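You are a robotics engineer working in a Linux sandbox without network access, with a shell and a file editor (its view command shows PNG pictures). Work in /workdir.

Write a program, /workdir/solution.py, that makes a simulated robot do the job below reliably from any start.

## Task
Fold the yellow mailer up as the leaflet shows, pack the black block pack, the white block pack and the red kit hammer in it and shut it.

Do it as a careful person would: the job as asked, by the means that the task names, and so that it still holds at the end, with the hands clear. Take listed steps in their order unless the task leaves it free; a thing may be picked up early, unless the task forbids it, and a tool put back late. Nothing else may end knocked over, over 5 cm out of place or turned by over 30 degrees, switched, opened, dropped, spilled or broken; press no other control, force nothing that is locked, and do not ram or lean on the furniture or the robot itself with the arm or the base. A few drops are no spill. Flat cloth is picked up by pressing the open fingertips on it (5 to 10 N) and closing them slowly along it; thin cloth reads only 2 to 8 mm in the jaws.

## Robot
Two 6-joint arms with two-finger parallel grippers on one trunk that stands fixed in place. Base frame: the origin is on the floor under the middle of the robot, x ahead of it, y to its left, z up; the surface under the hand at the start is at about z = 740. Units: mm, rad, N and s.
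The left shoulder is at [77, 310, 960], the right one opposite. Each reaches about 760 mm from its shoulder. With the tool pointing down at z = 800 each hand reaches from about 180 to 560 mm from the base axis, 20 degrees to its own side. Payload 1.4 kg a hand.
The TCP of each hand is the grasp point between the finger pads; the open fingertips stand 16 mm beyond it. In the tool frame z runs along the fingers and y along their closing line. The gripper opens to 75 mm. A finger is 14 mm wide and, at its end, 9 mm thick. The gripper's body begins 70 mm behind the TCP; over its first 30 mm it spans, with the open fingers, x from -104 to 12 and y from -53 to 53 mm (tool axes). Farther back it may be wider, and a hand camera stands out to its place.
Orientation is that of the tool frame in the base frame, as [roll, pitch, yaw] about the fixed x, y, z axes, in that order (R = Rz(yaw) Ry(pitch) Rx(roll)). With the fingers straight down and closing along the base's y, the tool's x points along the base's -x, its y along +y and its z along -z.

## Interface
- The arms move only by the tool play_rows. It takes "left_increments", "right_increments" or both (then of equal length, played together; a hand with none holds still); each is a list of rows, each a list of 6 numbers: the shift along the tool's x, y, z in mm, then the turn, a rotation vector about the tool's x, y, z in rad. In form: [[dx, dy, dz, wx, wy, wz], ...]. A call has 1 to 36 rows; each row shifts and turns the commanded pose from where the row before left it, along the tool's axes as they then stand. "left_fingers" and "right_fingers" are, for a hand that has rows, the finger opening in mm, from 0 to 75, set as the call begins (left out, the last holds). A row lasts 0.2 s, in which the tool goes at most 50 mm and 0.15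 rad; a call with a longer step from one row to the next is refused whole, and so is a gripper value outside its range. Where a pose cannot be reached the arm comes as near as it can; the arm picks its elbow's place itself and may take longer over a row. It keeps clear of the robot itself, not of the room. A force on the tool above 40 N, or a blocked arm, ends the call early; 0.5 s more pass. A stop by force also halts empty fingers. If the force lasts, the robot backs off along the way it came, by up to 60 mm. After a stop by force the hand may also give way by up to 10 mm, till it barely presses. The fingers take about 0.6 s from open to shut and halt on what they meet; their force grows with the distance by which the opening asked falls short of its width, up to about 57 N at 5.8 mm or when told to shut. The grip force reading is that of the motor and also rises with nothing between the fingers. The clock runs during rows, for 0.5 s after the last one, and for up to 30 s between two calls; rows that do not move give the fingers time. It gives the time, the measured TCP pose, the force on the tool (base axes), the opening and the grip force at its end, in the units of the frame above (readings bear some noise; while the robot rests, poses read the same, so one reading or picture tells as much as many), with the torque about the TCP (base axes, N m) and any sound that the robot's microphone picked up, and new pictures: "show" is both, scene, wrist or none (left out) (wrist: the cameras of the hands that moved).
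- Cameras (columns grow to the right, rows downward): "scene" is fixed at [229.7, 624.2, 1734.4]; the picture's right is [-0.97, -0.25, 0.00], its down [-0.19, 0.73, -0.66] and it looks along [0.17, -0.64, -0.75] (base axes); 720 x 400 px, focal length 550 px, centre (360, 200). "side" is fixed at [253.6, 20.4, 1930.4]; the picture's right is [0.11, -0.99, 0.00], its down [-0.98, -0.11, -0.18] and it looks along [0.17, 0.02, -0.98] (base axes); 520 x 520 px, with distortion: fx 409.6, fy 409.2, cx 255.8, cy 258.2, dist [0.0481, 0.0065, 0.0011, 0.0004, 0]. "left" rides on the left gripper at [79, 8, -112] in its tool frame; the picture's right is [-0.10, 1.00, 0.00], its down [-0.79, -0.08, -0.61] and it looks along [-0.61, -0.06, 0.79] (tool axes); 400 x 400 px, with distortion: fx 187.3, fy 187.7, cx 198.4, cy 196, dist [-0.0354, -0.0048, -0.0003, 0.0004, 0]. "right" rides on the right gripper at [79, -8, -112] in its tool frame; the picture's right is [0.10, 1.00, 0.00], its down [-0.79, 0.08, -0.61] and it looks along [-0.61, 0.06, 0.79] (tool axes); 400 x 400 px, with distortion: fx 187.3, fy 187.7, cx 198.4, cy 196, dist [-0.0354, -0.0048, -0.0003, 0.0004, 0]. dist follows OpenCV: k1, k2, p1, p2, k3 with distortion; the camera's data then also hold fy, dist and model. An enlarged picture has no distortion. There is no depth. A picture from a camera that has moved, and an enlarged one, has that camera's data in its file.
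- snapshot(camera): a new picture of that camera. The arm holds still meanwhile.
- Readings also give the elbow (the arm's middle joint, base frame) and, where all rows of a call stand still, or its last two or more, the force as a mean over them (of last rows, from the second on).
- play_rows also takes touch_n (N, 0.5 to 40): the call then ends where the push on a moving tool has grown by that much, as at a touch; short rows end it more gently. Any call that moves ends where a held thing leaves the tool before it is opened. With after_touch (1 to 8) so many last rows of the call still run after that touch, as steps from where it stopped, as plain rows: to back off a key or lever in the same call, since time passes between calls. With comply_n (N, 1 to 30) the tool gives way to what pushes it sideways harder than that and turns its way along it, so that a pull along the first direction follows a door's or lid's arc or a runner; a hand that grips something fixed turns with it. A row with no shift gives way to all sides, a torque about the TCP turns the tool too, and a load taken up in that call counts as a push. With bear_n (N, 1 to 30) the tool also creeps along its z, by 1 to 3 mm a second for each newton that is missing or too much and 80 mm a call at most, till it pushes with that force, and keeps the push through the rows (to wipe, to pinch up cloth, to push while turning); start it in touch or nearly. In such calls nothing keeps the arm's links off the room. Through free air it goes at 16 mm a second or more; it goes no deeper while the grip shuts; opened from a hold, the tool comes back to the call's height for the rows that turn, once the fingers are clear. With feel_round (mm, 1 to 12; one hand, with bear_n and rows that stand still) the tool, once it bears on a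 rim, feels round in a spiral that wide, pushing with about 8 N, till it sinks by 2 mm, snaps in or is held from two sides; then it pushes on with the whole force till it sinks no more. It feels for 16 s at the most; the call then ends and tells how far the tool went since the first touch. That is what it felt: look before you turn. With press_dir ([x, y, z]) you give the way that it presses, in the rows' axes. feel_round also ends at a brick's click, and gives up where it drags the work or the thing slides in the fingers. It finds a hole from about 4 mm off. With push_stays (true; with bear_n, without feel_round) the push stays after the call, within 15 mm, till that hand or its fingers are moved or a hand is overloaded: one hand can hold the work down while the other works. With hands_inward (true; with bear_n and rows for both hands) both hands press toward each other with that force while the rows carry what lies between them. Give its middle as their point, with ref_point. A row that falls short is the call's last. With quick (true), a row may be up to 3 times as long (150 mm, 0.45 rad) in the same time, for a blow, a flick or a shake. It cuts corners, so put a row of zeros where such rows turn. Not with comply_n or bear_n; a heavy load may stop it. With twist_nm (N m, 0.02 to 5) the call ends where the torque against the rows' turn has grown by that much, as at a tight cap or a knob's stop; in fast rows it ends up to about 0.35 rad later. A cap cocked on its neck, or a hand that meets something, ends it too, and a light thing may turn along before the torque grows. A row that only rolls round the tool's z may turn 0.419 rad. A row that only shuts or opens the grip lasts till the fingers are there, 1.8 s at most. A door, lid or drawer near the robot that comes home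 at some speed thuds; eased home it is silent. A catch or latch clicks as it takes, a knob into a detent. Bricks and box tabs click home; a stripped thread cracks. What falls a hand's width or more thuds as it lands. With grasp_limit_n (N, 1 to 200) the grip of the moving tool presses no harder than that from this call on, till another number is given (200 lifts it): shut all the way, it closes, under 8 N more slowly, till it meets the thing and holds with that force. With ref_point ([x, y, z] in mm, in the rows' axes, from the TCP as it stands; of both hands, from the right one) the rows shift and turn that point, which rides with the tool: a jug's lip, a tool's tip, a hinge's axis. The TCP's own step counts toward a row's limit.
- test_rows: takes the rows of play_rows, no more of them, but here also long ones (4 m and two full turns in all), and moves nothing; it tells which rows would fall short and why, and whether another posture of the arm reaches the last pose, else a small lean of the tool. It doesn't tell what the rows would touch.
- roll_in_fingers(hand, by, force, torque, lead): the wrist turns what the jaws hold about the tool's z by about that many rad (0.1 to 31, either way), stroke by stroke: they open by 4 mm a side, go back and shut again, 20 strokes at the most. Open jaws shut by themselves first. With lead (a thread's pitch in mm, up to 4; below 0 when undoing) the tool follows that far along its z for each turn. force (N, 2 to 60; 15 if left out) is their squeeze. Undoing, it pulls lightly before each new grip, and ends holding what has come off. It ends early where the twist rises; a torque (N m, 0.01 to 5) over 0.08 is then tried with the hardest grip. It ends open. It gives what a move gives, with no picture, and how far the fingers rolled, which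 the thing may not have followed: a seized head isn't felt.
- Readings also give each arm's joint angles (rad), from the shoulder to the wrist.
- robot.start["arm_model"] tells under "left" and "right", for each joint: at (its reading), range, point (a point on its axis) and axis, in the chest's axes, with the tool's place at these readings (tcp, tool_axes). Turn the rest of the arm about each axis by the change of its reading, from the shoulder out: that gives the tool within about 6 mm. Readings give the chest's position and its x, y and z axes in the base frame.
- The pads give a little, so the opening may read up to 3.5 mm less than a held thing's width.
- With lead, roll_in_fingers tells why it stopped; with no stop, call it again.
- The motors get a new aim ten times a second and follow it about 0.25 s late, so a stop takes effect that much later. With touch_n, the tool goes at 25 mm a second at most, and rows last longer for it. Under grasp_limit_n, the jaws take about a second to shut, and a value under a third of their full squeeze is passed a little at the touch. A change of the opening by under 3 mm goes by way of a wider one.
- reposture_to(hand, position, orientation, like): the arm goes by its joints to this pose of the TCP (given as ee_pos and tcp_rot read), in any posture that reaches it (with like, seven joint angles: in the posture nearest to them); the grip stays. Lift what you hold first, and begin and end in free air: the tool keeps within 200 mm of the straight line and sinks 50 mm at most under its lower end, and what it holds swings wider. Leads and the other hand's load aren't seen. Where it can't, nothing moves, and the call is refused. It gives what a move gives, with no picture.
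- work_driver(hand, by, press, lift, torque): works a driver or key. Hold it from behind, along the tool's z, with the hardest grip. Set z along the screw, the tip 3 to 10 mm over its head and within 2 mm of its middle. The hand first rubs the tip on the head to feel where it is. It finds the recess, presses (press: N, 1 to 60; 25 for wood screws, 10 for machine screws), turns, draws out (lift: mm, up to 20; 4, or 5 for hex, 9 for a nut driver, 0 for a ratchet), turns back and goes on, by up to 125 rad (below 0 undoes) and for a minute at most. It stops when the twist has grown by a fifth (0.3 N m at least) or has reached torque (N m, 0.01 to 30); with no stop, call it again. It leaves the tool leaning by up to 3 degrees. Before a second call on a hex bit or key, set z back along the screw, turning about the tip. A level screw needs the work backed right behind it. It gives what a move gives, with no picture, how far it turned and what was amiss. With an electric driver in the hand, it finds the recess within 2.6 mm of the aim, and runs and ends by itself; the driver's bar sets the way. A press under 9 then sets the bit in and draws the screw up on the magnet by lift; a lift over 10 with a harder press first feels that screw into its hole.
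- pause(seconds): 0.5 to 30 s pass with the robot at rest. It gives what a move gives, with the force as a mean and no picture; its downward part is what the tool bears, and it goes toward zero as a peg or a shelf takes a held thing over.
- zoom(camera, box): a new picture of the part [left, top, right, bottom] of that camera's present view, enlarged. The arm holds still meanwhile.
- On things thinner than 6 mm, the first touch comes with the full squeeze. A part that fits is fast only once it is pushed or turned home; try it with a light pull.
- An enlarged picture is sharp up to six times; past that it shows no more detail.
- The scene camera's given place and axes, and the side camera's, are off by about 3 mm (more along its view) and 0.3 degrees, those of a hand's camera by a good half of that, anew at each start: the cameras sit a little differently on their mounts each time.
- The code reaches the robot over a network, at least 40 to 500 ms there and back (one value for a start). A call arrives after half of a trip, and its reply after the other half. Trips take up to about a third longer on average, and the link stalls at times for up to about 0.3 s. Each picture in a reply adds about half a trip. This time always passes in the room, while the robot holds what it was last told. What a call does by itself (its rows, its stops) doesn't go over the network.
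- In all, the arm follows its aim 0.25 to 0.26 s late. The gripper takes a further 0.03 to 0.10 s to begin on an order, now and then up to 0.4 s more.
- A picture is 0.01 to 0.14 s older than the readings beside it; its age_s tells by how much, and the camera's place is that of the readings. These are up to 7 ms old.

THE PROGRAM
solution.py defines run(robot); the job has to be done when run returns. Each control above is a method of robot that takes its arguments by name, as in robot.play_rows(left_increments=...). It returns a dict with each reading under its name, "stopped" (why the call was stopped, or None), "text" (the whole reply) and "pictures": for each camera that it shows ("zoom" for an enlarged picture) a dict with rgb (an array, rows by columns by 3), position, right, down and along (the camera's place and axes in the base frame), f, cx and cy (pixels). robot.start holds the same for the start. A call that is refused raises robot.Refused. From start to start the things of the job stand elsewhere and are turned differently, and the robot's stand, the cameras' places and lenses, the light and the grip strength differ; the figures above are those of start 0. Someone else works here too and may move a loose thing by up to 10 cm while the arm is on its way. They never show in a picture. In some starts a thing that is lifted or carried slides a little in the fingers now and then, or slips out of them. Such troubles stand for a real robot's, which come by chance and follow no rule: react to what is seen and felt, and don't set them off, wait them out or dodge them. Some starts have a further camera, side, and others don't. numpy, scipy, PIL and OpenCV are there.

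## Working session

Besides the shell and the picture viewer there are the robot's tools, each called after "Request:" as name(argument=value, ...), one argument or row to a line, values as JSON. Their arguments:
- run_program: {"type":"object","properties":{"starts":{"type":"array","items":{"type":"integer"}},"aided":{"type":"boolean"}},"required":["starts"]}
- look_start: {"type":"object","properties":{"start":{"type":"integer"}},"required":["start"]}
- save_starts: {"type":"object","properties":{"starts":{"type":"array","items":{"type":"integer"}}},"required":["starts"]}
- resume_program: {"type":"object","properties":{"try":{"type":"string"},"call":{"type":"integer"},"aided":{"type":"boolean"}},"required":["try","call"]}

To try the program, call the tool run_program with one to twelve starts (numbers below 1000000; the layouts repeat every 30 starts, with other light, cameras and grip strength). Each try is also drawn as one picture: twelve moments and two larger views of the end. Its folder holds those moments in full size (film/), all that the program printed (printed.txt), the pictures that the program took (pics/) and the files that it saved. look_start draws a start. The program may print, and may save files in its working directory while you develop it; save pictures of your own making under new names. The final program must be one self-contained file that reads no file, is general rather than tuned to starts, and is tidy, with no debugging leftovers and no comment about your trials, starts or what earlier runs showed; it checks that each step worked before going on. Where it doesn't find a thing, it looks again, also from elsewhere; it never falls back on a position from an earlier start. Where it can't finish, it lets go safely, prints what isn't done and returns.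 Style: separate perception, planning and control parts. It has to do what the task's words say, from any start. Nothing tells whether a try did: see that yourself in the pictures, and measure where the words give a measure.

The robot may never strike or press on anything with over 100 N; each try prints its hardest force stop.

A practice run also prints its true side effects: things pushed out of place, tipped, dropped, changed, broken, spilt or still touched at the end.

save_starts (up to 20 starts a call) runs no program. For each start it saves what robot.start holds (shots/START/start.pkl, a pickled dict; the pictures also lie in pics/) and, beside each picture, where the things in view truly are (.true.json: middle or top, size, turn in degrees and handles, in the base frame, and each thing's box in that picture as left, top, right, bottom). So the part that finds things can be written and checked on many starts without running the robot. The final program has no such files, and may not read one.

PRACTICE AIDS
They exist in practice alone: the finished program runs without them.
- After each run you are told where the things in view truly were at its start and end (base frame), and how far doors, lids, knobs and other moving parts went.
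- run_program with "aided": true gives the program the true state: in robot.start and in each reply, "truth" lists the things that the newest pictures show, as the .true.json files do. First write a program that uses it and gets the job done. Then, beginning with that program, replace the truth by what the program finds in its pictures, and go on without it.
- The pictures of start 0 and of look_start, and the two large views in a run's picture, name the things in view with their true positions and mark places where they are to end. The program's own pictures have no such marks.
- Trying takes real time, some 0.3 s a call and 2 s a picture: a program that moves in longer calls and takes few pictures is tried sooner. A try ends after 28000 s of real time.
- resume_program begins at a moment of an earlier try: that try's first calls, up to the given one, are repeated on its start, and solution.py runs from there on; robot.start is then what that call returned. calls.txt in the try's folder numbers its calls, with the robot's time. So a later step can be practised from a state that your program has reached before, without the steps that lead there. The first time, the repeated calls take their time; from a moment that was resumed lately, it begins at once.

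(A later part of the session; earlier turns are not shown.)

Request:
run_program(
  starts=[60,68,74,79,61,65,90,98,104,103],
  aided=true,
)

```text
start 60: the program crashed; ended at 123 s after 64 calls; force stops 0; side effects: none; picture: runs/095_start60/film.png
truly, at the start (base frame, mm): yellow mailer middle [383.0, -214.0, 741.0], turned -98.0 degrees; black block pack middle [414.0, 159.0, 756.0], turned -121.0 degrees; yellow mailer inside top [386.0, -214.0, 743.0], turned -98.0 degrees; white block pack middle [490.0, 122.0, 756.0], turned -118.0 degrees; red kit hammer middle [605.0, 66.0, 756.0], turned -26.0 degrees; black two-by-six brick middle [374.0, 441.0, 746.0], turned -91.0 degrees; black two-by-six brick middle [324.0, 438.0, 746.0], turned 92.0 degrees; yellow two-by-two brick middle [423.0, 453.0, 746.0], turned 95.0 degrees; white base plate middle [379.0, 580.0, 742.0], turned -88.0 degrees; black two-by-four brick middle [425.0, 395.0, 746.0], turned 86.0 degrees; black two-by-four brick middle [374.0, 364.0, 746.0], turned 88.0 degrees; black two-by-four brick middle [323.0, 362.0, 746.0], turned -90.0 degrees; yellow mailer front wall middle [282.0, -199.0, 741.0], turned to 0.0 degrees (shut 90.0, open 0.0); black two-by-four brick middle [420.0, 329.0, 746.0], turned -88.0 degrees; yellow mailer left front ear middle [302.0, -66.0, 741.0], turned to -0.0 degrees (shut 90.0, open 0.0); yellow mailer left outer wall middle [403.0, -71.0, 741.0], turned to 0.0 degrees (shut 90.0, open 0.0)
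truly, at the end (base frame, mm): yellow mailer middle [383.0, -214.0, 741.0], turned -98.0 degrees; black block pack middle [414.0, 159.0, 756.0], turned -121.0 degrees; yellow mailer inside top [386.0, -214.0, 743.0], turned -98.0 degrees; white block pack middle [490.0, 122.0, 756.0], turned -118.0 degrees; red kit hammer middle [605.0, 66.0, 756.0], turned -26.0 degrees; black two-by-four brick middle [323.0, 362.0, 746.0], turned -90.0 degrees; black two-by-four brick middle [374.0, 364.0, 746.0], turned 88.0 degrees; yellow mailer right inner wall middle [352.0, -433.0, 741.0], turned to 0.0 degrees (shut 90.0, open 0.0); black two-by-four brick middle [420.0, 329.0, 746.0], turned -88.0 degrees; black two-by-four brick middle [425.0, 395.0, 746.0], turned 86.0 degrees; yellow mailer right wall top middle [357.0, -395.0, 741.0], turned to 0.0 degrees (shut 90.0, open 0.0); yellow mailer right outer wall middle [362.0, -356.0, 741.0], turned to 0.0 degrees (shut 90.0, open 0.0); yellow mailer right front ear middle [264.0, -333.0, 741.0], turned to -0.0 degrees (shut 90.0, open 0.0); yellow mailer right back ear middle [463.0, -361.0, 741.0], turned to 0.0 degrees (shut 90.0, open 0.0); folded yellow t-shirt middle [420.0, -755.0, 771.0], turned -89.0 degrees; folded yellow t-shirt middle [430.0, -750.0, 750.0], turned -91.0 degrees
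truly, parts that move: yellow mailer front wall turns from 90 (shut) to 0 (open) degrees: 0 at the start, 0 to 0 on the way, 0 at the end; yellow mailer left front ear turns from 90 (shut) to 0 (open) degrees: -0 at the start, -0 to -0 on the way, -0 at the end; yellow mailer left outer wall turns from 90 (shut) to 0 (open) degrees: 0 at the start, 0 to 0 on the way, 0 at the end; yellow mailer back wall turns from 90 (shut) to 0 (open) degrees: -0 at the start, -0 to -0 on the way, -0 at the end; yellow mailer right inner wall turns from 90 (shut) to 0 (open) degrees: 0 at the start, 0 to 0 on the way, 0 at the end; yellow mailer right wall top turns from 90 (shut) to 0 (open) degrees: 0 at the start, 0 to 0 on the way, 0 at the end; yellow mailer right outer wall turns from 90 (shut) to 0 (open) degrees: 0 at the start, 0 to 0 on the way, 0 at the end; yellow mailer right front ear turns from 90 (shut) to 0 (open) degrees: -0 at the start, -0 to -0 on the way, -0 at the end
Traceback (most recent call last):
  File "solution.py", line 2671, in run
    d.work(1,2)
    ~~~~~~^^^^^
  File "solution.py", line 2649, in work
    s.stage=i; s.save('s'); log('==',i,name,'call',s.arms.n,'t%d'%s.arms.reply['time'],'cpu%d'%(time.process_time()-s.t0))
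               ~~~~~~^^^^^
  File "solution.py", line 2592, in save
    pickle.dump(({k:v for k,v in vars(s).items() if k not in('arms','first_views','survey_views','sight','clutter')},plain(s.sight),s.clutter and vars(s.clutter),a),open(f's{s.arms.n}.pkl','wb'))
    ~~~~~~~~~~~^^^^^^^^^^^^^^^^^^^^^^^^^^^^^^^^^^^^^^^^^^^^^^^^^^^^^^^^^^^^^^^^^^^^^^^^^^^^^^^^^^^^^^^^^^^^^^^^^^^^^^^^^^^^^^^^^^^^^^^^^^^^^^^^^^^^^^^^^^^^^^^^^^^^^^^^^^^^^^^^^^^^^^^^^^^^^^^^^^^^
AttributeError: Can't get local object 'run.<locals>.<lambda>'

start 68: the program crashed; ended at 112 s after 65 calls; force stops 0; side effects: none; picture: runs/095_start68/film.png
truly, at the start (base frame, mm): yellow mailer middle [317.0, -217.0, 741.0], turned -80.0 degrees; black block pack middle [452.0, 41.0, 756.0], turned -14.0 degrees; yellow mailer inside top [321.0, -216.0, 743.0], turned -80.0 degrees; white block pack middle [465.0, 124.0, 756.0], turned -11.0 degrees; red kit hammer middle [485.0, 251.0, 756.0], turned 81.0 degrees; yellow mailer back wall middle [418.0, -199.0, 741.0], turned to -0.0 degrees (shut 90.0, open 0.0); yellow mailer left back ear middle [393.0, -66.0, 741.0], turned to 0.0 degrees (shut 90.0, open 0.0); yellow mailer lid middle [517.0, -182.0, 741.0], turned to 0.0 degrees (shut 90.0, open 0.0); yellow mailer left inner wall middle [279.0, 1.0, 741.0], turned to 0.0 degrees (shut 90.0, open 0.0); yellow mailer left outer wall middle [292.0, -75.0, 741.0], turned to 0.0 degrees (shut 90.0, open 0.0); yellow mailer right back ear middle [440.0, -332.0, 741.0], turned to 0.0 degrees (shut 90.0, open 0.0); yellow mailer left wall top middle [285.0, -37.0, 741.0], turned to 0.0 degrees (shut 90.0, open 0.0); yellow mailer front wall middle [217.0, -234.0, 741.0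], turned to 0.0 degrees (shut 90.0, open 0.0); yellow mailer left lid wing middle [496.0, -60.0, 741.0], turned to 0.0 degrees (shut 90.0, open 0.0); yellow mailer right outer wall middle [342.0, -359.0, 741.0], turned to 0.0 degrees (shut 90.0, open 0.0); yellow mailer right lid wing middle [539.0, -303.0, 741.0], turned to 0.0 degrees (shut 90.0, open 0.0)
truly, at the end (base frame, mm): yellow mailer middle [317.0, -217.0, 741.0], turned -80.0 degrees; black block pack middle [452.0, 41.0, 756.0], turned -14.0 degrees; yellow mailer inside top [321.0, -216.0, 743.0], turned -80.0 degrees; white block pack middle [465.0, 124.0, 756.0], turned -11.0 degrees; red kit hammer middle [485.0, 251.0, 756.0], turned 81.0 degrees; black two-by-four brick middle [320.0, 329.0, 746.0], turned -88.0 degrees; black two-by-four brick middle [326.0, 395.0, 746.0], turned 86.0 degrees; yellow mailer right inner wall middle [356.0, -435.0, 741.0], turned to 0.0 degrees (shut 90.0, open 0.0); black two-by-six brick middle [274.0, 441.0, 746.0], turned -91.0 degrees; yellow two-by-two brick middle [323.0, 453.0, 746.0], turned 95.0 degrees; yellow mailer right wall top middle [349.0, -397.0, 741.0], turned to 0.0 degrees (shut 90.0, open 0.0); yellow mailer right outer wall middle [342.0, -359.0, 741.0], turned to 0.0 degrees (shut 90.0, open 0.0); yellow mailer right front ear middle [241.0, -367.0, 741.0], turned to -0.0 degrees (shut 90.0, open 0.0); yellow mailer right back ear middle [440.0, -332.0, 741.0], turned to 0.0 degrees (shut 90.0, open 0.0); white base plate middle [280.0, 579.0, 742.0], turned -88.0 degrees; folded yellow t-shirt middle [320.0, -755.0, 771.0], turned -89.0 degrees
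truly, parts that move: yellow mailer back wall turns from 90 (shut) to 0 (open) degrees: -0 at the start, -0 to -0 on the way, -0 at the end; yellow mailer left back ear turns from 90 (shut) to 0 (open) degrees: 0 at the start, 0 to 0 on the way, 0 at the end; yellow mailer lid turns from 90 (shut) to 0 (open) degrees: 0 at the start, 0 to 0 on the way, 0 at the end; yellow mailer left inner wall turns from 90 (shut) to 0 (open) degrees: 0 at the start, 0 to 0 on the way, 0 at the end; yellow mailer left outer wall turns from 90 (shut) to 0 (open) degrees: 0 at the start, 0 to 0 on the way, 0 at the end; yellow mailer right back ear turns from 90 (shut) to 0 (open) degrees: 0 at the start, 0 to 0 on the way, 0 at the end; yellow mailer left wall top turns from 90 (shut) to 0 (open) degrees: 0 at the start, 0 to 0 on the way, 0 at the end; yellow mailer front wall turns from 90 (shut) to 0 (open) degrees: 0 at the start, 0 to 0 on the way, 0 at the end
Traceback (most recent call last):
  File "solution.py", line 2671, in run
    d.work(1,2)
    ~~~~~~^^^^^
  File "solution.py", line 2649, in work
    s.stage=i; s.save('s'); log('==',i,name,'call',s.arms.n,'t%d'%s.arms.reply['time'],'cpu%d'%(time.process_time()-s.t0))
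               ~~~~~~^^^^^
  File "solution.py", line 2592, in save
    pickle.dump(({k:v for k,v in vars(s).items() if k not in('arms','first_views','survey_views','sight','clutter')},plain(s.sight),s.clutter and vars(s.clutter),a),open(f's{s.arms.n}.pkl','wb'))
    ~~~~~~~~~~~^^^^^^^^^^^^^^^^^^^^^^^^^^^^^^^^^^^^^^^^^^^^^^^^^^^^^^^^^^^^^^^^^^^^^^^^^^^^^^^^^^^^^^^^^^^^^^^^^^^^^^^^^^^^^^^^^^^^^^^^^^^^^^^^^^^^^^^^^^^^^^^^^^^^^^^^^^^^^^^^^^^^^^^^^^^^^^^^^^^^
AttributeError: Can't get local object 'run.<locals>.<lambda>'

start 74: the program crashed; ended at 130 s after 65 calls; force stops 0; side effects: none; picture: runs/095_start74/film.png
truly, at the start (base frame, mm): yellow mailer middle [405.0, -179.0, 741.0], turned -104.0 degrees; black block pack middle [580.0, 197.0, 756.0], turned 95.0 degrees; yellow mailer inside top [409.0, -180.0, 743.0], turned -104.0 degrees; white block pack middle [496.0, 182.0, 756.0], turned 98.0 degrees; red kit hammer middle [370.0, 160.0, 756.0], turned -170.0 degrees; yellow mailer front wall middle [307.0, -154.0, 741.0], turned to 0.0 degrees (shut 90.0, open 0.0); yellow mailer left front ear middle [341.0, -24.0, 741.0], turned to -0.0 degrees (shut 90.0, open 0.0); black two-by-six brick middle [324.0, 488.0, 746.0], turned 92.0 degrees; black two-by-four brick middle [324.0, 412.0, 746.0], turned -90.0 degrees; yellow mailer left outer wall middle [441.0, -40.0, 741.0], turned to 0.0 degrees (shut 90.0, open 0.0); yellow mailer right front ear middle [274.0, -285.0, 741.0], turned to -0.0 degrees (shut 90.0, open 0.0); black two-by-six brick middle [374.0, 491.0, 746.0], turned -91.0 degrees; black two-by-four brick middle [374.0, 414.0, 746.0], turned 88.0 degrees; yellow mailer left wall top middle [451.0, -2.0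, 741.0], turned to 0.0 degrees (shut 90.0, open 0.0); black two-by-four brick middle [426.0, 445.0, 746.0], turned 86.0 degrees; yellow mailer right outer wall middle [370.0, -319.0, 741.0], turned to 0.0 degrees (shut 90.0, open 0.0)
truly, at the end (base frame, mm): yellow mailer middle [405.0, -179.0, 741.0], turned -104.0 degrees; black block pack middle [580.0, 197.0, 756.0], turned 95.0 degrees; yellow mailer inside top [409.0, -180.0, 743.0], turned -104.0 degrees; white block pack middle [496.0, 182.0, 756.0], turned 98.0 degrees; red kit hammer middle [370.0, 160.0, 756.0], turned -170.0 degrees; black two-by-four brick middle [324.0, 412.0, 746.0], turned -90.0 degrees; black two-by-four brick middle [374.0, 414.0, 746.0], turned 88.0 degrees; black two-by-four brick middle [420.0, 379.0, 746.0], turned -88.0 degrees; yellow mailer right inner wall middle [351.0, -394.0, 741.0], turned to 0.0 degrees (shut 90.0, open 0.0); black two-by-four brick middle [426.0, 445.0, 746.0], turned 86.0 degrees; black two-by-six brick middle [324.0, 488.0, 746.0], turned 92.0 degrees; black two-by-six brick middle [374.0, 491.0, 746.0], turned -91.0 degrees; yellow mailer right wall top middle [360.0, -357.0, 741.0], turned to 0.0 degrees (shut 90.0, open 0.0); yellow two-by-two brick middle [423.0, 503.0, 746.0], turned 95.0 degrees; yellow mailer right outer wall middle [370.0, -319.0, 741.0], turned to 0.0 degrees (shut 90.0, open 0.0); folded yellow t-shirt middle [420.0, -705.0, 771.0], turned -89.0 degrees
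truly, parts that move: yellow mailer front wall turns from 90 (shut) to 0 (open) degrees: 0 at the start, 0 to 0 on the way, 0 at the end; yellow mailer left front ear turns from 90 (shut) to 0 (open) degrees: -0 at the start, -0 to -0 on the way, -0 at the end; yellow mailer left outer wall turns from 90 (shut) to 0 (open) degrees: 0 at the start, 0 to 0 on the way, 0 at the end; yellow mailer right front ear turns from 90 (shut) to 0 (open) degrees: -0 at the start, -0 to -0 on the way, -0 at the end; yellow mailer left wall top turns from 90 (shut) to 0 (open) degrees: 0 at the start, 0 to 0 on the way, 0 at the end; yellow mailer right outer wall turns from 90 (shut) to 0 (open) degrees: 0 at the start, 0 to 0 on the way, 0 at the end; yellow mailer right inner wall turns from 90 (shut) to 0 (open) degrees: 0 at the start, 0 to 0 on the way, 0 at the end; yellow mailer right wall top turns from 90 (shut) to 0 (open) degrees: 0 at the start, 0 to 0 on the way, 0 at the end
Traceback (most recent call last):
  File "solution.py", line 2671, in run
    d.work(1,2)
    ~~~~~~^^^^^
  File "solution.py", line 2649, in work
    s.stage=i; s.save('s'); log('==',i,name,'call',s.arms.n,'t%d'%s.arms.reply['time'],'cpu%d'%(time.process_time()-s.t0))
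               ~~~~~~^^^^^
  File "solution.py", line 2592, in save
    pickle.dump(({k:v for k,v in vars(s).items() if k not in('arms','first_views','survey_views','sight','clutter')},plain(s.sight),s.clutter and vars(s.clutter),a),open(f's{s.arms.n}.pkl','wb'))
    ~~~~~~~~~~~^^^^^^^^^^^^^^^^^^^^^^^^^^^^^^^^^^^^^^^^^^^^^^^^^^^^^^^^^^^^^^^^^^^^^^^^^^^^^^^^^^^^^^^^^^^^^^^^^^^^^^^^^^^^^^^^^^^^^^^^^^^^^^^^^^^^^^^^^^^^^^^^^^^^^^^^^^^^^^^^^^^^^^^^^^^^^^^^^^^^
AttributeError: Can't get local object 'run.<locals>.<lambda>'

start 79: the program crashed; ended at 110 s after 64 calls; force stops 0; side effects: none; picture: runs/095_start79/film.png
truly, at the start (base frame, mm): yellow mailer middle [343.0, -207.0, 741.0], turned -74.0 degrees; black block pack middle [531.0, 364.0, 756.0], turned 160.0 degrees; yellow mailer inside top [346.0, -205.0, 743.0], turned -74.0 degrees; white block pack middle [509.0, 282.0, 756.0], turned 163.0 degrees; red kit hammer middle [476.0, 158.0, 756.0], turned -105.0 degrees; yellow mailer left outer wall middle [303.0, -68.0, 741.0], turned to 0.0 degrees (shut 90.0, open 0.0); yellow mailer left wall top middle [292.0, -31.0, 741.0], turned to 0.0 degrees (shut 90.0, open 0.0); yellow mailer left front ear middle [208.0, -105.0, 741.0], turned to -0.0 degrees (shut 90.0, open 0.0); yellow mailer left inner wall middle [281.0, 6.0, 741.0], turned to 0.0 degrees (shut 90.0, open 0.0); order board middle [498.0, 243.0, 744.0], turned 165.0 degrees; yellow mailer left back ear middle [402.0, -49.0, 741.0], turned to 0.0 degrees (shut 90.0, open 0.0); yellow mailer front wall middle [245.0, -235.0, 741.0], turned to 0.0 degrees (shut 90.0, open 0.0); yellow mailer back wall middle [441.0, -178.0, 741.0], turned to -0.0 degrees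 (shut 90.0, open 0.0); black two-by-four brick middle [320.0, 429.0, 746.0], turned -88.0 degrees; yellow mailer left lid wing middle [503.0, -31.0, 741.0], turned to 0.0 degrees (shut 90.0, open 0.0); black two-by-four brick middle [274.0, 464.0, 746.0], turned 88.0 degrees
truly, at the end (base frame, mm): yellow mailer middle [343.0, -207.0, 741.0], turned -74.0 degrees; black block pack middle [531.0, 364.0, 756.0], turned 160.0 degrees; yellow mailer inside top [346.0, -205.0, 743.0], turned -74.0 degrees; white block pack middle [509.0, 282.0, 756.0], turned 163.0 degrees; red kit hammer middle [476.0, 158.0, 756.0], turned -105.0 degrees; black two-by-four brick middle [320.0, 429.0, 746.0], turned -88.0 degrees; folded yellow t-shirt middle [320.0, -655.0, 771.0], turned -89.0 degrees; black two-by-four brick middle [274.0, 464.0, 746.0], turned 88.0 degrees; yellow mailer right inner wall middle [404.0, -419.0, 741.0], turned to 0.0 degrees (shut 90.0, open 0.0); black two-by-four brick middle [325.0, 495.0, 746.0], turned 86.0 degrees; folded yellow t-shirt middle [330.0, -651.0, 750.0], turned -91.0 degrees; yellow mailer right wall top middle [393.0, -382.0, 741.0], turned to 0.0 degrees (shut 90.0, open 0.0); black two-by-four brick middle [223.0, 462.0, 746.0], turned -90.0 degrees; yellow mailer right front ear middle [283.0, -364.0, 741.0], turned to -0.0 degrees (shut 90.0, open 0.0); yellow mailer right outer wall middle [383.0, -345.0, 741.0], turned to 0.0 degrees (shut 90.0, open 0.0); black two-by-six brick middle [274.0, 541.0, 746.0], turned -91.0 degrees
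truly, parts that move: yellow mailer left outer wall turns from 90 (shut) to 0 (open) degrees: 0 at the start, 0 to 0 on the way, 0 at the end; yellow mailer left wall top turns from 90 (shut) to 0 (open) degrees: 0 at the start, 0 to 0 on the way, 0 at the end; yellow mailer left front ear turns from 90 (shut) to 0 (open) degrees: -0 at the start, -0 to -0 on the way, -0 at the end; yellow mailer left inner wall turns from 90 (shut) to 0 (open) degrees: 0 at the start, 0 to 0 on the way, 0 at the end; yellow mailer left back ear turns from 90 (shut) to 0 (open) degrees: 0 at the start, 0 to 0 on the way, 0 at the end; yellow mailer front wall turns from 90 (shut) to 0 (open) degrees: 0 at the start, 0 to 0 on the way, 0 at the end; yellow mailer back wall turns from 90 (shut) to 0 (open) degrees: -0 at the start, -0 to -0 on the way, -0 at the end; yellow mailer left lid wing turns from 90 (shut) to 0 (open) degrees: 0 at the start, 0 to 0 on the way, 0 at the end
Traceback (most recent call last):
  File "solution.py", line 2671, in run
    d.work(1,2)
    ~~~~~~^^^^^
  File "solution.py", line 2649, in work
    s.stage=i; s.save('s'); log('==',i,name,'call',s.arms.n,'t%d'%s.arms.reply['time'],'cpu%d'%(time.process_time()-s.t0))
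               ~~~~~~^^^^^
  File "solution.py", line 2592, in save
    pickle.dump(({k:v for k,v in vars(s).items() if k not in('arms','first_views','survey_views','sight','clutter')},plain(s.sight),s.clutter and vars(s.clutter),a),open(f's{s.arms.n}.pkl','wb'))
    ~~~~~~~~~~~^^^^^^^^^^^^^^^^^^^^^^^^^^^^^^^^^^^^^^^^^^^^^^^^^^^^^^^^^^^^^^^^^^^^^^^^^^^^^^^^^^^^^^^^^^^^^^^^^^^^^^^^^^^^^^^^^^^^^^^^^^^^^^^^^^^^^^^^^^^^^^^^^^^^^^^^^^^^^^^^^^^^^^^^^^^^^^^^^^^^
AttributeError: Can't get local object 'run.<locals>.<lambda>'

start 61: the program crashed; ended at 137 s after 64 calls; force stops 0; side effects: none; picture: runs/095_start61/film.png
truly, at the start (base frame, mm): yellow mailer middle [374.0, -225.0, 741.0], turned -93.0 degrees; black block pack middle [582.0, 260.0, 756.0], turned 118.0 degrees; yellow mailer inside top [378.0, -225.0, 743.0], turned -93.0 degrees; white block pack middle [510.0, 214.0, 756.0], turned 121.0 degrees; red kit hammer middle [403.0, 144.0, 756.0], turned -147.0 degrees; yellow mailer left front ear middle [281.0, -85.0, 741.0], turned to -0.0 degrees (shut 90.0, open 0.0); yellow mailer left outer wall middle [382.0, -81.0, 741.0], turned to 0.0 degrees (shut 90.0, open 0.0); yellow mailer front wall middle [273.0, -220.0, 741.0], turned to 0.0 degrees (shut 90.0, open 0.0); black two-by-six brick middle [274.0, 488.0, 746.0], turned 92.0 degrees; black two-by-four brick middle [273.0, 412.0, 746.0], turned -90.0 degrees; black two-by-six brick middle [324.0, 491.0, 746.0], turned -91.0 degrees; yellow mailer left wall top middle [384.0, -43.0, 741.0], turned to 0.0 degrees (shut 90.0, open 0.0); black two-by-four brick middle [324.0, 414.0, 746.0], turned 88.0 degrees; black two-by-four brick middle [375.0, 445.0, 746.0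], turned 86.0 degrees; yellow mailer left inner wall middle [386.0, -4.0, 741.0], turned to 0.0 degrees (shut 90.0, open 0.0); yellow two-by-two brick middle [373.0, 503.0, 746.0], turned 95.0 degrees
truly, at the end (base frame, mm): yellow mailer middle [374.0, -225.0, 741.0], turned -93.0 degrees; black block pack middle [582.0, 260.0, 756.0], turned 118.0 degrees; yellow mailer inside top [378.0, -225.0, 743.0], turned -93.0 degrees; white block pack middle [510.0, 214.0, 756.0], turned 121.0 degrees; red kit hammer middle [403.0, 144.0, 756.0], turned -147.0 degrees; black two-by-four brick middle [370.0, 379.0, 746.0], turned -88.0 degrees; black two-by-four brick middle [324.0, 414.0, 746.0], turned 88.0 degrees; black two-by-four brick middle [273.0, 412.0, 746.0], turned -90.0 degrees; yellow mailer right inner wall middle [363.0, -446.0, 741.0], turned to 0.0 degrees (shut 90.0, open 0.0); black two-by-four brick middle [375.0, 445.0, 746.0], turned 86.0 degrees; yellow mailer right wall top middle [365.0, -408.0, 741.0], turned to 0.0 degrees (shut 90.0, open 0.0); black two-by-six brick middle [324.0, 491.0, 746.0], turned -91.0 degrees; black two-by-six brick middle [274.0, 488.0, 746.0], turned 92.0 degrees; yellow two-by-two brick middle [373.0, 503.0, 746.0], turned 95.0 degrees; yellow mailer right outer wall middle [367.0, -369.0, 741.0], turned to 0.0 degrees (shut 90.0, open 0.0); yellow mailer right front ear middle [267.0, -355.0, 741.0], turned to -0.0 degrees (shut 90.0, open 0.0)
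truly, parts that move: yellow mailer left front ear turns from 90 (shut) to 0 (open) degrees: -0 at the start, -0 to -0 on the way, -0 at the end; yellow mailer left outer wall turns from 90 (shut) to 0 (open) degrees: 0 at the start, 0 to 0 on the way, 0 at the end; yellow mailer front wall turns from 90 (shut) to 0 (open) degrees: 0 at the start, 0 to 0 on the way, 0 at the end; yellow mailer left wall top turns from 90 (shut) to 0 (open) degrees: 0 at the start, 0 to 0 on the way, 0 at the end; yellow mailer left inner wall turns from 90 (shut) to 0 (open) degrees: 0 at the start, 0 to 0 on the way, 0 at the end; yellow mailer back wall turns from 90 (shut) to 0 (open) degrees: -0 at the start, -0 to -0 on the way, -0 at the end; yellow mailer right inner wall turns from 90 (shut) to 0 (open) degrees: 0 at the start, 0 to 0 on the way, 0 at the end; yellow mailer right wall top turns from 90 (shut) to 0 (open) degrees: 0 at the start, 0 to 0 on the way, 0 at the end
Traceback (most recent call last):
  File "solution.py", line 2671, in run
    d.work(1,2)
    ~~~~~~^^^^^
  File "solution.py", line 2649, in work
    s.stage=i; s.save('s'); log('==',i,name,'call',s.arms.n,'t%d'%s.arms.reply['time'],'cpu%d'%(time.process_time()-s.t0))
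               ~~~~~~^^^^^
  File "solution.py", line 2592, in save
    pickle.dump(({k:v for k,v in vars(s).items() if k not in('arms','first_views','survey_views','sight','clutter')},plain(s.sight),s.clutter and vars(s.clutter),a),open(f's{s.arms.n}.pkl','wb'))
    ~~~~~~~~~~~^^^^^^^^^^^^^^^^^^^^^^^^^^^^^^^^^^^^^^^^^^^^^^^^^^^^^^^^^^^^^^^^^^^^^^^^^^^^^^^^^^^^^^^^^^^^^^^^^^^^^^^^^^^^^^^^^^^^^^^^^^^^^^^^^^^^^^^^^^^^^^^^^^^^^^^^^^^^^^^^^^^^^^^^^^^^^^^^^^^^
AttributeError: Can't get local object 'run.<locals>.<lambda>'

start 65: the program crashed; ended at 109 s after 65 calls; force stops 0; side effects: none; picture: runs/095_start65/film.png
truly, at the start (base frame, mm): yellow mailer middle [451.0, -257.0, 741.0], turned -115.0 degrees; black block pack middle [628.0, 91.0, 756.0], turned 88.0 degrees; yellow mailer inside top [455.0, -258.0, 743.0], turned -115.0 degrees; white block pack middle [543.0, 87.0, 756.0], turned 91.0 degrees; red kit hammer middle [415.0, 81.0, 756.0], turned -177.0 degrees; black two-by-six brick middle [324.0, 388.0, 746.0], turned 92.0 degrees; black two-by-six brick middle [374.0, 391.0, 746.0], turned -91.0 degrees; black two-by-four brick middle [324.0, 312.0, 746.0], turned -90.0 degrees; black two-by-four brick middle [374.0, 314.0, 746.0], turned 88.0 degrees; yellow two-by-two brick middle [423.0, 403.0, 746.0], turned 95.0 degrees; white base plate middle [380.0, 529.0, 742.0], turned -88.0 degrees; black two-by-four brick middle [426.0, 345.0, 746.0], turned 86.0 degrees; yellow mailer front wall middle [359.0, -214.0, 741.0], turned to 0.0 degrees (shut 90.0, open 0.0); yellow mailer right front ear middle [303.0, -337.0, 741.0], turned to -0.0 degrees (shut 90.0, open 0.0); black two-by-four brick middle [420.0,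 279.0, 746.0], turned -88.0 degrees; yellow mailer right outer wall middle [391.0, -387.0, 741.0], turned to 0.0 degrees (shut 90.0, open 0.0)
truly, at the end (base frame, mm): yellow mailer middle [451.0, -257.0, 741.0], turned -115.0 degrees; black block pack middle [628.0, 91.0, 756.0], turned 88.0 degrees; yellow mailer inside top [455.0, -258.0, 743.0], turned -115.0 degrees; white block pack middle [543.0, 87.0, 756.0], turned 91.0 degrees; red kit hammer middle [415.0, 81.0, 756.0], turned -177.0 degrees; black two-by-six brick middle [324.0, 388.0, 746.0], turned 92.0 degrees; black two-by-four brick middle [324.0, 312.0, 746.0], turned -90.0 degrees; black two-by-six brick middle [374.0, 391.0, 746.0], turned -91.0 degrees; black two-by-four brick middle [374.0, 314.0, 746.0], turned 88.0 degrees; yellow mailer right inner wall middle [359.0, -457.0, 741.0], turned to 0.0 degrees (shut 90.0, open 0.0); black two-by-four brick middle [426.0, 345.0, 746.0], turned 86.0 degrees; yellow two-by-two brick middle [423.0, 403.0, 746.0], turned 95.0 degrees; yellow mailer right wall top middle [375.0, -423.0, 741.0], turned to 0.0 degrees (shut 90.0, open 0.0); black two-by-four brick middle [420.0, 279.0, 746.0], turned -88.0 degrees; yellow mailer right outer wall middle [391.0, -387.0, 741.0], turned to 0.0 degrees (shut 90.0, open 0.0); yellow mailer right front ear middle [303.0, -337.0, 741.0], turned to -0.0 degrees (shut 90.0, open 0.0)
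truly, parts that move: yellow mailer front wall turns from 90 (shut) to 0 (open) degrees: 0 at the start, 0 to 0 on the way, 0 at the end; yellow mailer right front ear turns from 90 (shut) to 0 (open) degrees: -0 at the start, -0 to -0 on the way, -0 at the end; yellow mailer right outer wall turns from 90 (shut) to 0 (open) degrees: 0 at the start, 0 to 0 on the way, 0 at the end; yellow mailer left front ear turns from 90 (shut) to 0 (open) degrees: -0 at the start, -0 to -0 on the way, -0 at the end; yellow mailer right inner wall turns from 90 (shut) to 0 (open) degrees: 0 at the start, 0 to 0 on the way, 0 at the end; yellow mailer right wall top turns from 90 (shut) to 0 (open) degrees: 0 at the start, 0 to 0 on the way, 0 at the end; yellow mailer right back ear turns from 90 (shut) to 0 (open) degrees: 0 at the start, 0 to 0 on the way, 0 at the end; yellow mailer right lid wing turns from 90 (shut) to 0 (open) degrees: 0 at the start, 0 to 0 on the way, 0 at the end
Traceback (most recent call last):
  File "solution.py", line 2667, in run
    d.work(8,9)
    ~~~~~~^^^^^
  File "solution.py", line 2649, in work
    s.stage=i; s.save('s'); log('==',i,name,'call',s.arms.n,'t%d'%s.arms.reply['time'],'cpu%d'%(time.process_time()-s.t0))
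               ~~~~~~^^^^^
  File "solution.py", line 2592, in save
    pickle.dump(({k:v for k,v in vars(s).items() if k not in('arms','first_views','survey_views','sight','clutter')},plain(s.sight),s.clutter and vars(s.clutter),a),open(f's{s.arms.n}.pkl','wb'))
    ~~~~~~~~~~~^^^^^^^^^^^^^^^^^^^^^^^^^^^^^^^^^^^^^^^^^^^^^^^^^^^^^^^^^^^^^^^^^^^^^^^^^^^^^^^^^^^^^^^^^^^^^^^^^^^^^^^^^^^^^^^^^^^^^^^^^^^^^^^^^^^^^^^^^^^^^^^^^^^^^^^^^^^^^^^^^^^^^^^^^^^^^^^^^^^^
AttributeError: Can't get local object 'run.<locals>.<lambda>'

start 90: the program crashed; ended at 118 s after 65 calls; force stops 0; side effects: none; picture: runs/095_start90/film.png
truly, at the start (base frame, mm): yellow mailer middle [382.0, -214.0, 741.0], turned -98.0 degrees; black block pack middle [414.0, 159.0, 756.0], turned -121.0 degrees; yellow mailer inside top [386.0, -214.0, 743.0], turned -98.0 degrees; white block pack middle [490.0, 122.0, 756.0], turned -118.0 degrees; red kit hammer middle [605.0, 65.0, 756.0], turned -26.0 degrees; yellow mailer front wall middle [282.0, -200.0, 741.0], turned to 0.0 degrees (shut 90.0, open 0.0); yellow mailer left front ear middle [302.0, -66.0, 741.0], turned to -0.0 degrees (shut 90.0, open 0.0); yellow mailer left outer wall middle [403.0, -71.0, 741.0], turned to 0.0 degrees (shut 90.0, open 0.0); yellow mailer back wall middle [484.0, -228.0, 741.0], turned to -0.0 degrees (shut 90.0, open 0.0); yellow mailer right front ear middle [264.0, -333.0, 741.0], turned to -0.0 degrees (shut 90.0, open 0.0); yellow mailer right outer wall middle [362.0, -356.0, 741.0], turned to 0.0 degrees (shut 90.0, open 0.0); yellow mailer left wall top middle [408.0, -33.0, 741.0], turned to 0.0 degrees (shut 90.0, open 0.0); yellow mailer left back ear middle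 [501.0, -94.0, 741.0], turned to 0.0 degrees (shut 90.0, open 0.0); yellow mailer right wall top middle [357.0, -395.0, 741.0], turned to 0.0 degrees (shut 90.0, open 0.0); yellow mailer right back ear middle [463.0, -362.0, 741.0], turned to 0.0 degrees (shut 90.0, open 0.0); yellow mailer left inner wall middle [414.0, 5.0, 741.0], turned to 0.0 degrees (shut 90.0, open 0.0)
truly, at the end (base frame, mm): yellow mailer middle [382.0, -214.0, 741.0], turned -98.0 degrees; black block pack middle [414.0, 159.0, 756.0], turned -121.0 degrees; yellow mailer inside top [386.0, -214.0, 743.0], turned -98.0 degrees; white block pack middle [490.0, 122.0, 756.0], turned -118.0 degrees; red kit hammer middle [605.0, 65.0, 756.0], turned -26.0 degrees; black two-by-four brick middle [324.0, 362.0, 746.0], turned -90.0 degrees; black two-by-four brick middle [374.0, 364.0, 746.0], turned 88.0 degrees; black two-by-six brick middle [324.0, 438.0, 746.0], turned 92.0 degrees; yellow mailer right inner wall middle [351.0, -433.0, 741.0], turned to 0.0 degrees (shut 90.0, open 0.0); black two-by-six brick middle [374.0, 441.0, 746.0], turned -91.0 degrees; black two-by-four brick middle [420.0, 329.0, 746.0], turned -88.0 degrees; black two-by-four brick middle [426.0, 395.0, 746.0], turned 86.0 degrees; yellow mailer right wall top middle [357.0, -395.0, 741.0], turned to 0.0 degrees (shut 90.0, open 0.0); yellow two-by-two brick middle [423.0, 453.0, 746.0], turned 95.0 degrees; yellow mailer right outer wall middle [362.0, -356.0, 741.0], turned to 0.0 degrees (shut 90.0, open 0.0); yellow mailer right front ear middle [264.0, -333.0, 741.0], turned to -0.0 degrees (shut 90.0, open 0.0)
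truly, parts that move: yellow mailer front wall turns from 90 (shut) to 0 (open) degrees: 0 at the start, 0 to 0 on the way, 0 at the end; yellow mailer left front ear turns from 90 (shut) to 0 (open) degrees: -0 at the start, -0 to -0 on the way, -0 at the end; yellow mailer left outer wall turns from 90 (shut) to 0 (open) degrees: 0 at the start, 0 to 0 on the way, 0 at the end; yellow mailer back wall turns from 90 (shut) to 0 (open) degrees: -0 at the start, -0 to -0 on the way, -0 at the end; yellow mailer right front ear turns from 90 (shut) to 0 (open) degrees: -0 at the start, -0 to -0 on the way, -0 at the end; yellow mailer right outer wall turns from 90 (shut) to 0 (open) degrees: 0 at the start, 0 to 0 on the way, 0 at the end; yellow mailer left wall top turns from 90 (shut) to 0 (open) degrees: 0 at the start, 0 to 0 on the way, 0 at the end; yellow mailer left back ear turns from 90 (shut) to 0 (open) degrees: 0 at the start, 0 to 0 on the way, 0 at the end
Traceback (most recent call last):
  File "solution.py", line 2671, in run
    d.work(1,2)
    ~~~~~~^^^^^
  File "solution.py", line 2649, in work
    s.stage=i; s.save('s'); log('==',i,name,'call',s.arms.n,'t%d'%s.arms.reply['time'],'cpu%d'%(time.process_time()-s.t0))
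               ~~~~~~^^^^^
  File "solution.py", line 2592, in save
    pickle.dump(({k:v for k,v in vars(s).items() if k not in('arms','first_views','survey_views','sight','clutter')},plain(s.sight),s.clutter and vars(s.clutter),a),open(f's{s.arms.n}.pkl','wb'))
    ~~~~~~~~~~~^^^^^^^^^^^^^^^^^^^^^^^^^^^^^^^^^^^^^^^^^^^^^^^^^^^^^^^^^^^^^^^^^^^^^^^^^^^^^^^^^^^^^^^^^^^^^^^^^^^^^^^^^^^^^^^^^^^^^^^^^^^^^^^^^^^^^^^^^^^^^^^^^^^^^^^^^^^^^^^^^^^^^^^^^^^^^^^^^^^^
AttributeError: Can't get local object 'run.<locals>.<lambda>'

start 98: the program crashed; ended at 120 s after 67 calls; force stops 0; side effects: none; picture: runs/095_start98/film.png
truly, at the start (base frame, mm): yellow mailer middle [317.0, -217.0, 741.0], turned -80.0 degrees; black block pack middle [452.0, 41.0, 756.0], turned -14.0 degrees; yellow mailer inside top [321.0, -216.0, 743.0], turned -80.0 degrees; white block pack middle [465.0, 125.0, 756.0], turned -10.0 degrees; red kit hammer middle [485.0, 251.0, 756.0], turned 81.0 degrees; black two-by-six brick middle [274.0, 441.0, 746.0], turned -91.0 degrees; yellow two-by-two brick middle [323.0, 453.0, 746.0], turned 95.0 degrees; black two-by-six brick middle [224.0, 438.0, 746.0], turned 92.0 degrees; black two-by-four brick middle [325.0, 395.0, 746.0], turned 86.0 degrees; black two-by-four brick middle [274.0, 364.0, 746.0], turned 88.0 degrees; black two-by-four brick middle [223.0, 362.0, 746.0], turned -90.0 degrees; white base plate middle [279.0, 580.0, 742.0], turned -88.0 degrees; black two-by-four brick middle [320.0, 329.0, 746.0], turned -88.0 degrees; yellow mailer left outer wall middle [292.0, -75.0, 741.0], turned to 0.0 degrees (shut 90.0, open 0.0); yellow mailer left wall top middle [286.0, -37.0, 741.0], turned to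 0.0 degrees (shut 90.0, open 0.0); yellow mailer left back ear middle [393.0, -66.0, 741.0], turned to 0.0 degrees (shut 90.0, open 0.0)
truly, at the end (base frame, mm): yellow mailer middle [317.0, -217.0, 741.0], turned -80.0 degrees; black block pack middle [452.0, 41.0, 756.0], turned -14.0 degrees; yellow mailer inside top [321.0, -216.0, 743.0], turned -80.0 degrees; white block pack middle [465.0, 125.0, 756.0], turned -10.0 degrees; red kit hammer middle [485.0, 251.0, 756.0], turned 81.0 degrees; black two-by-four brick middle [274.0, 364.0, 746.0], turned 88.0 degrees; black two-by-four brick middle [320.0, 329.0, 746.0], turned -88.0 degrees; black two-by-four brick middle [325.0, 395.0, 746.0], turned 86.0 degrees; black two-by-four brick middle [223.0, 362.0, 746.0], turned -90.0 degrees; yellow mailer right inner wall middle [356.0, -434.0, 741.0], turned to 0.0 degrees (shut 90.0, open 0.0); yellow mailer right wall top middle [349.0, -397.0, 741.0], turned to 0.0 degrees (shut 90.0, open 0.0); yellow mailer right outer wall middle [342.0, -358.0, 741.0], turned to 0.0 degrees (shut 90.0, open 0.0); yellow mailer right front ear middle [242.0, -367.0, 741.0], turned to -0.0 degrees (shut 90.0, open 0.0); white base plate middle [279.0, 580.0, 742.0], turned -88.0 degrees; yellow mailer right back ear middle [440.0, -332.0, 741.0], turned to 0.0 degrees (shut 90.0, open 0.0); order board middle [471.0, 164.0, 744.0], turned -9.0 degrees
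truly, parts that move: yellow mailer left outer wall turns from 90 (shut) to 0 (open) degrees: 0 at the start, 0 to 0 on the way, 0 at the end; yellow mailer left wall top turns from 90 (shut) to 0 (open) degrees: 0 at the start, 0 to 0 on the way, 0 at the end; yellow mailer left back ear turns from 90 (shut) to 0 (open) degrees: 0 at the start, 0 to 0 on the way, 0 at the end; yellow mailer back wall turns from 90 (shut) to 0 (open) degrees: -0 at the start, -0 to -0 on the way, -0 at the end; yellow mailer right back ear turns from 90 (shut) to 0 (open) degrees: 0 at the start, 0 to 0 on the way, 0 at the end; yellow mailer right outer wall turns from 90 (shut) to 0 (open) degrees: 0 at the start, 0 to 0 on the way, 0 at the end; yellow mailer right inner wall turns from 90 (shut) to 0 (open) degrees: 0 at the start, 0 to 0 on the way, 0 at the end; yellow mailer right wall top turns from 90 (shut) to 0 (open) degrees: 0 at the start, 0 to 0 on the way, 0 at the end
Traceback (most recent call last):
  File "solution.py", line 2656, in run
    if d.lying["black block pack"][0,3]>610 and d.lying["black block pack"][1,3]<130:
       ~~~~~~~^^^^^^^^^^^^^^^^^^^^
KeyError: 'black block pack'

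start 104: the program crashed; ended at 117 s after 64 calls; force stops 0; side effects: none; picture: runs/095_start104/film.png
truly, at the start (base frame, mm): yellow mailer middle [405.0, -179.0, 741.0], turned -104.0 degrees; black block pack middle [580.0, 197.0, 756.0], turned 95.0 degrees; yellow mailer inside top [409.0, -180.0, 743.0], turned -104.0 degrees; white block pack middle [496.0, 182.0, 756.0], turned 98.0 degrees; red kit hammer middle [370.0, 160.0, 756.0], turned -170.0 degrees; yellow mailer front wall middle [307.0, -154.0, 741.0], turned to 0.0 degrees (shut 90.0, open 0.0); black two-by-six brick middle [324.0, 488.0, 746.0], turned 92.0 degrees; black two-by-four brick middle [324.0, 412.0, 746.0], turned -90.0 degrees; black two-by-six brick middle [374.0, 491.0, 746.0], turned -91.0 degrees; yellow mailer left front ear middle [341.0, -24.0, 741.0], turned to -0.0 degrees (shut 90.0, open 0.0); black two-by-four brick middle [374.0, 414.0, 746.0], turned 88.0 degrees; yellow mailer right front ear middle [274.0, -285.0, 741.0], turned to -0.0 degrees (shut 90.0, open 0.0); yellow mailer back wall middle [504.0, -205.0, 741.0], turned to -0.0 degrees (shut 90.0, open 0.0); yellow mailer left outer wall middle [441.0, -40.0, 741.0], turned to 0.0 degrees (shut 90.0, open 0.0); yellow mailer right outer wall middle [370.0, -319.0, 741.0], turned to 0.0 degrees (shut 90.0, open 0.0); black two-by-four brick middle [426.0, 445.0, 746.0], turned 86.0 degrees
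truly, at the end (base frame, mm): yellow mailer middle [405.0, -179.0, 741.0], turned -104.0 degrees; black block pack middle [580.0, 197.0, 756.0], turned 95.0 degrees; yellow mailer inside top [409.0, -180.0, 743.0], turned -104.0 degrees; white block pack middle [496.0, 182.0, 756.0], turned 98.0 degrees; red kit hammer middle [370.0, 160.0, 756.0], turned -170.0 degrees; black two-by-four brick middle [324.0, 412.0, 746.0], turned -90.0 degrees; black two-by-four brick middle [374.0, 414.0, 746.0], turned 88.0 degrees; black two-by-four brick middle [420.0, 379.0, 746.0], turned -88.0 degrees; yellow mailer right inner wall middle [351.0, -394.0, 741.0], turned to 0.0 degrees (shut 90.0, open 0.0); black two-by-four brick middle [426.0, 445.0, 746.0], turned 86.0 degrees; black two-by-six brick middle [324.0, 488.0, 746.0], turned 92.0 degrees; black two-by-six brick middle [374.0, 491.0, 746.0], turned -91.0 degrees; yellow mailer right wall top middle [360.0, -357.0, 741.0], turned to 0.0 degrees (shut 90.0, open 0.0); yellow mailer right outer wall middle [370.0, -319.0, 741.0], turned to 0.0 degrees (shut 90.0, open 0.0); folded yellow t-shirt middle [420.0, -705.0, 771.0], turned -89.0 degrees; folded yellow t-shirt middle [430.0, -701.0, 750.0], turned -91.0 degrees
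truly, parts that move: yellow mailer front wall turns from 90 (shut) to 0 (open) degrees: 0 at the start, 0 to 0 on the way, 0 at the end; yellow mailer left front ear turns from 90 (shut) to 0 (open) degrees: -0 at the start, -0 to -0 on the way, -0 at the end; yellow mailer right front ear turns from 90 (shut) to 0 (open) degrees: -0 at the start, -0 to -0 on the way, -0 at the end; yellow mailer back wall turns from 90 (shut) to 0 (open) degrees: -0 at the start, -0 to -0 on the way, -0 at the end; yellow mailer left outer wall turns from 90 (shut) to 0 (open) degrees: 0 at the start, 0 to 0 on the way, 0 at the end; yellow mailer right outer wall turns from 90 (shut) to 0 (open) degrees: 0 at the start, 0 to 0 on the way, 0 at the end; yellow mailer right inner wall turns from 90 (shut) to 0 (open) degrees: 0 at the start, 0 to 0 on the way, 0 at the end; yellow mailer right wall top turns from 90 (shut) to 0 (open) degrees: 0 at the start, 0 to 0 on the way, 0 at the end
Traceback (most recent call last):
  File "solution.py", line 2671, in run
    d.work(1,2)
    ~~~~~~^^^^^
  File "solution.py", line 2649, in work
    s.stage=i; s.save('s'); log('==',i,name,'call',s.arms.n,'t%d'%s.arms.reply['time'],'cpu%d'%(time.process_time()-s.t0))
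               ~~~~~~^^^^^
  File "solution.py", line 2592, in save
    pickle.dump(({k:v for k,v in vars(s).items() if k not in('arms','first_views','survey_views','sight','clutter')},plain(s.sight),s.clutter and vars(s.clutter),a),open(f's{s.arms.n}.pkl','wb'))
    ~~~~~~~~~~~^^^^^^^^^^^^^^^^^^^^^^^^^^^^^^^^^^^^^^^^^^^^^^^^^^^^^^^^^^^^^^^^^^^^^^^^^^^^^^^^^^^^^^^^^^^^^^^^^^^^^^^^^^^^^^^^^^^^^^^^^^^^^^^^^^^^^^^^^^^^^^^^^^^^^^^^^^^^^^^^^^^^^^^^^^^^^^^^^^^^
AttributeError: Can't get local object 'run.<locals>.<lambda>'

start 103: the program crashed; ended at 129 s after 64 calls; force stops 0; side effects: none; picture: runs/095_start103/film.png
truly, at the start (base frame, mm): yellow mailer middle [380.0, -107.0, 741.0], turned -61.0 degrees; black block pack middle [530.0, 251.0, 756.0], turned 83.0 degrees; yellow mailer inside top [384.0, -105.0, 743.0], turned -61.0 degrees; white block pack middle [445.0, 253.0, 756.0], turned 87.0 degrees; red kit hammer middle [317.0, 256.0, 756.0], turned 178.0 degrees; order board middle [405.0, 254.0, 744.0], turned 88.0 degrees; yellow mailer front wall middle [292.0, -157.0, 741.0], turned to 0.0 degrees (shut 90.0, open 0.0); yellow mailer left outer wall middle [309.0, 18.0, 741.0], turned to 0.0 degrees (shut 90.0, open 0.0); yellow mailer left front ear middle [226.0, -39.0, 741.0], turned to -0.0 degrees (shut 90.0, open 0.0); yellow mailer left wall top middle [290.0, 52.0, 741.0], turned to 0.0 degrees (shut 90.0, open 0.0); yellow mailer back wall middle [469.0, -57.0, 741.0], turned to -0.0 degrees (shut 90.0, open 0.0); black two-by-four brick middle [370.0, 429.0, 746.0], turned -88.0 degrees; yellow mailer left back ear middle [402.0, 60.0, 741.0], turned to 0.0 degrees (shut 90.0, open 0.0); yellow mailer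 left inner wall middle [271.0, 85.0, 741.0], turned to 0.0 degrees (shut 90.0, open 0.0); black two-by-four brick middle [324.0, 464.0, 746.0], turned 88.0 degrees; black two-by-four brick middle [274.0, 462.0, 746.0], turned -90.0 degrees
truly, at the end (base frame, mm): yellow mailer middle [380.0, -107.0, 741.0], turned -61.0 degrees; black block pack middle [530.0, 251.0, 756.0], turned 83.0 degrees; yellow mailer inside top [384.0, -105.0, 743.0], turned -61.0 degrees; white block pack middle [445.0, 253.0, 756.0], turned 87.0 degrees; red kit hammer middle [317.0, 256.0, 756.0], turned 178.0 degrees; black two-by-four brick middle [370.0, 429.0, 746.0], turned -88.0 degrees; black two-by-four brick middle [324.0, 464.0, 746.0], turned 88.0 degrees; folded yellow t-shirt middle [370.0, -655.0, 771.0], turned -89.0 degrees; black two-by-four brick middle [274.0, 462.0, 746.0], turned -90.0 degrees; order board middle [405.0, 254.0, 744.0], turned 88.0 degrees; folded yellow t-shirt middle [380.0, -651.0, 750.0], turned -91.0 degrees; black two-by-four brick middle [376.0, 495.0, 746.0], turned 86.0 degrees; black two-by-six brick middle [324.0, 541.0, 746.0], turned -91.0 degrees; black two-by-six brick middle [274.0, 538.0, 746.0], turned 92.0 degrees; yellow two-by-two brick middle [373.0, 553.0, 746.0], turned 95.0 degrees; yellow mailer right front ear middle [359.0, -274.0, 741.0], turned to -0.0 degrees (shut 90.0, open 0.0)
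truly, parts that move: yellow mailer front wall turns from 90 (shut) to 0 (open) degrees: 0 at the start, 0 to 0 on the way, 0 at the end; yellow mailer left outer wall turns from 90 (shut) to 0 (open) degrees: 0 at the start, 0 to 0 on the way, 0 at the end; yellow mailer left front ear turns from 90 (shut) to 0 (open) degrees: -0 at the start, -0 to -0 on the way, -0 at the end; yellow mailer left wall top turns from 90 (shut) to 0 (open) degrees: 0 at the start, 0 to 0 on the way, 0 at the end; yellow mailer back wall turns from 90 (shut) to 0 (open) degrees: -0 at the start, -0 to -0 on the way, -0 at the end; yellow mailer left back ear turns from 90 (shut) to 0 (open) degrees: 0 at the start, 0 to 0 on the way, 0 at the end; yellow mailer left inner wall turns from 90 (shut) to 0 (open) degrees: 0 at the start, 0 to 0 on the way, 0 at the end; yellow mailer right front ear turns from 90 (shut) to 0 (open) degrees: -0 at the start, -0 to -0 on the way, -0 at the end
Traceback (most recent call last):
  File "solution.py", line 2671, in run
    d.work(1,2)
    ~~~~~~^^^^^
  File "solution.py", line 2649, in work
    s.stage=i; s.save('s'); log('==',i,name,'call',s.arms.n,'t%d'%s.arms.reply['time'],'cpu%d'%(time.process_time()-s.t0))
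               ~~~~~~^^^^^
  File "solution.py", line 2592, in save
    pickle.dump(({k:v for k,v in vars(s).items() if k not in('arms','first_views','survey_views','sight','clutter')},plain(s.sight),s.clutter and vars(s.clutter),a),open(f's{s.arms.n}.pkl','wb'))
    ~~~~~~~~~~~^^^^^^^^^^^^^^^^^^^^^^^^^^^^^^^^^^^^^^^^^^^^^^^^^^^^^^^^^^^^^^^^^^^^^^^^^^^^^^^^^^^^^^^^^^^^^^^^^^^^^^^^^^^^^^^^^^^^^^^^^^^^^^^^^^^^^^^^^^^^^^^^^^^^^^^^^^^^^^^^^^^^^^^^^^^^^^^^^^^^
AttributeError: Can't get local object 'run.<locals>.<lambda>'
```

```bash
cd /workdir/runs; tail -8 095_start98/log.txt | cut -c1-400; for d in 095_*; do grep -h "TEXT" $d/log.txt | cut -c1-200; done; cd ../dev; sed -i "s/if k not in('arms','first_views','survey_views','sight','clutter')}/if k not in('arms','first_views','survey_views','sight','clutter') and not callable(v)}/" x_dev.py; grep -c "not callable" x_dev.py
```

```text
    ~~~~~~~~~~~~~~~^^^^^^^^^^^^^^^^^^^^^^^^^
  File "solution.py", line 1917, in glide
    self.send({hand: poses}, **({} if opening is None else {hand + "_fingers": float(opening)}))
    ~~~~~~~~~^^^^^^^^^^^^^^^^^^^^^^^^^^^^^^^^^^^^^^^^^^^^^^^^^^^^^^^^^^^^^^^^^^^^^^^^^^^^^^^^^^^
  File "solution.py", line 1868, in send
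    raise (Slipped if "left the tool" in reply["stopped"] else Trouble)(reply["stopped"])
<run_path>.Trouble: stopped in row 17 (left hand): the arm was blocked; the commanded pose is now the measured one

   TEXT 62 left hand out of reach, approached as far as the arm can: row 28 (row 28: the arm would meet the robot's body; short by 8.0 mm and 0.122 rad)
   TEXT 62 the left forearm leant on something, up to 9 N
   TEXT 63 the left forearm leant on something, up to 7 N
   TEXT 65 stopped in row 17 (left hand): the arm was blocked; the commanded pose is now the measured one
1
```

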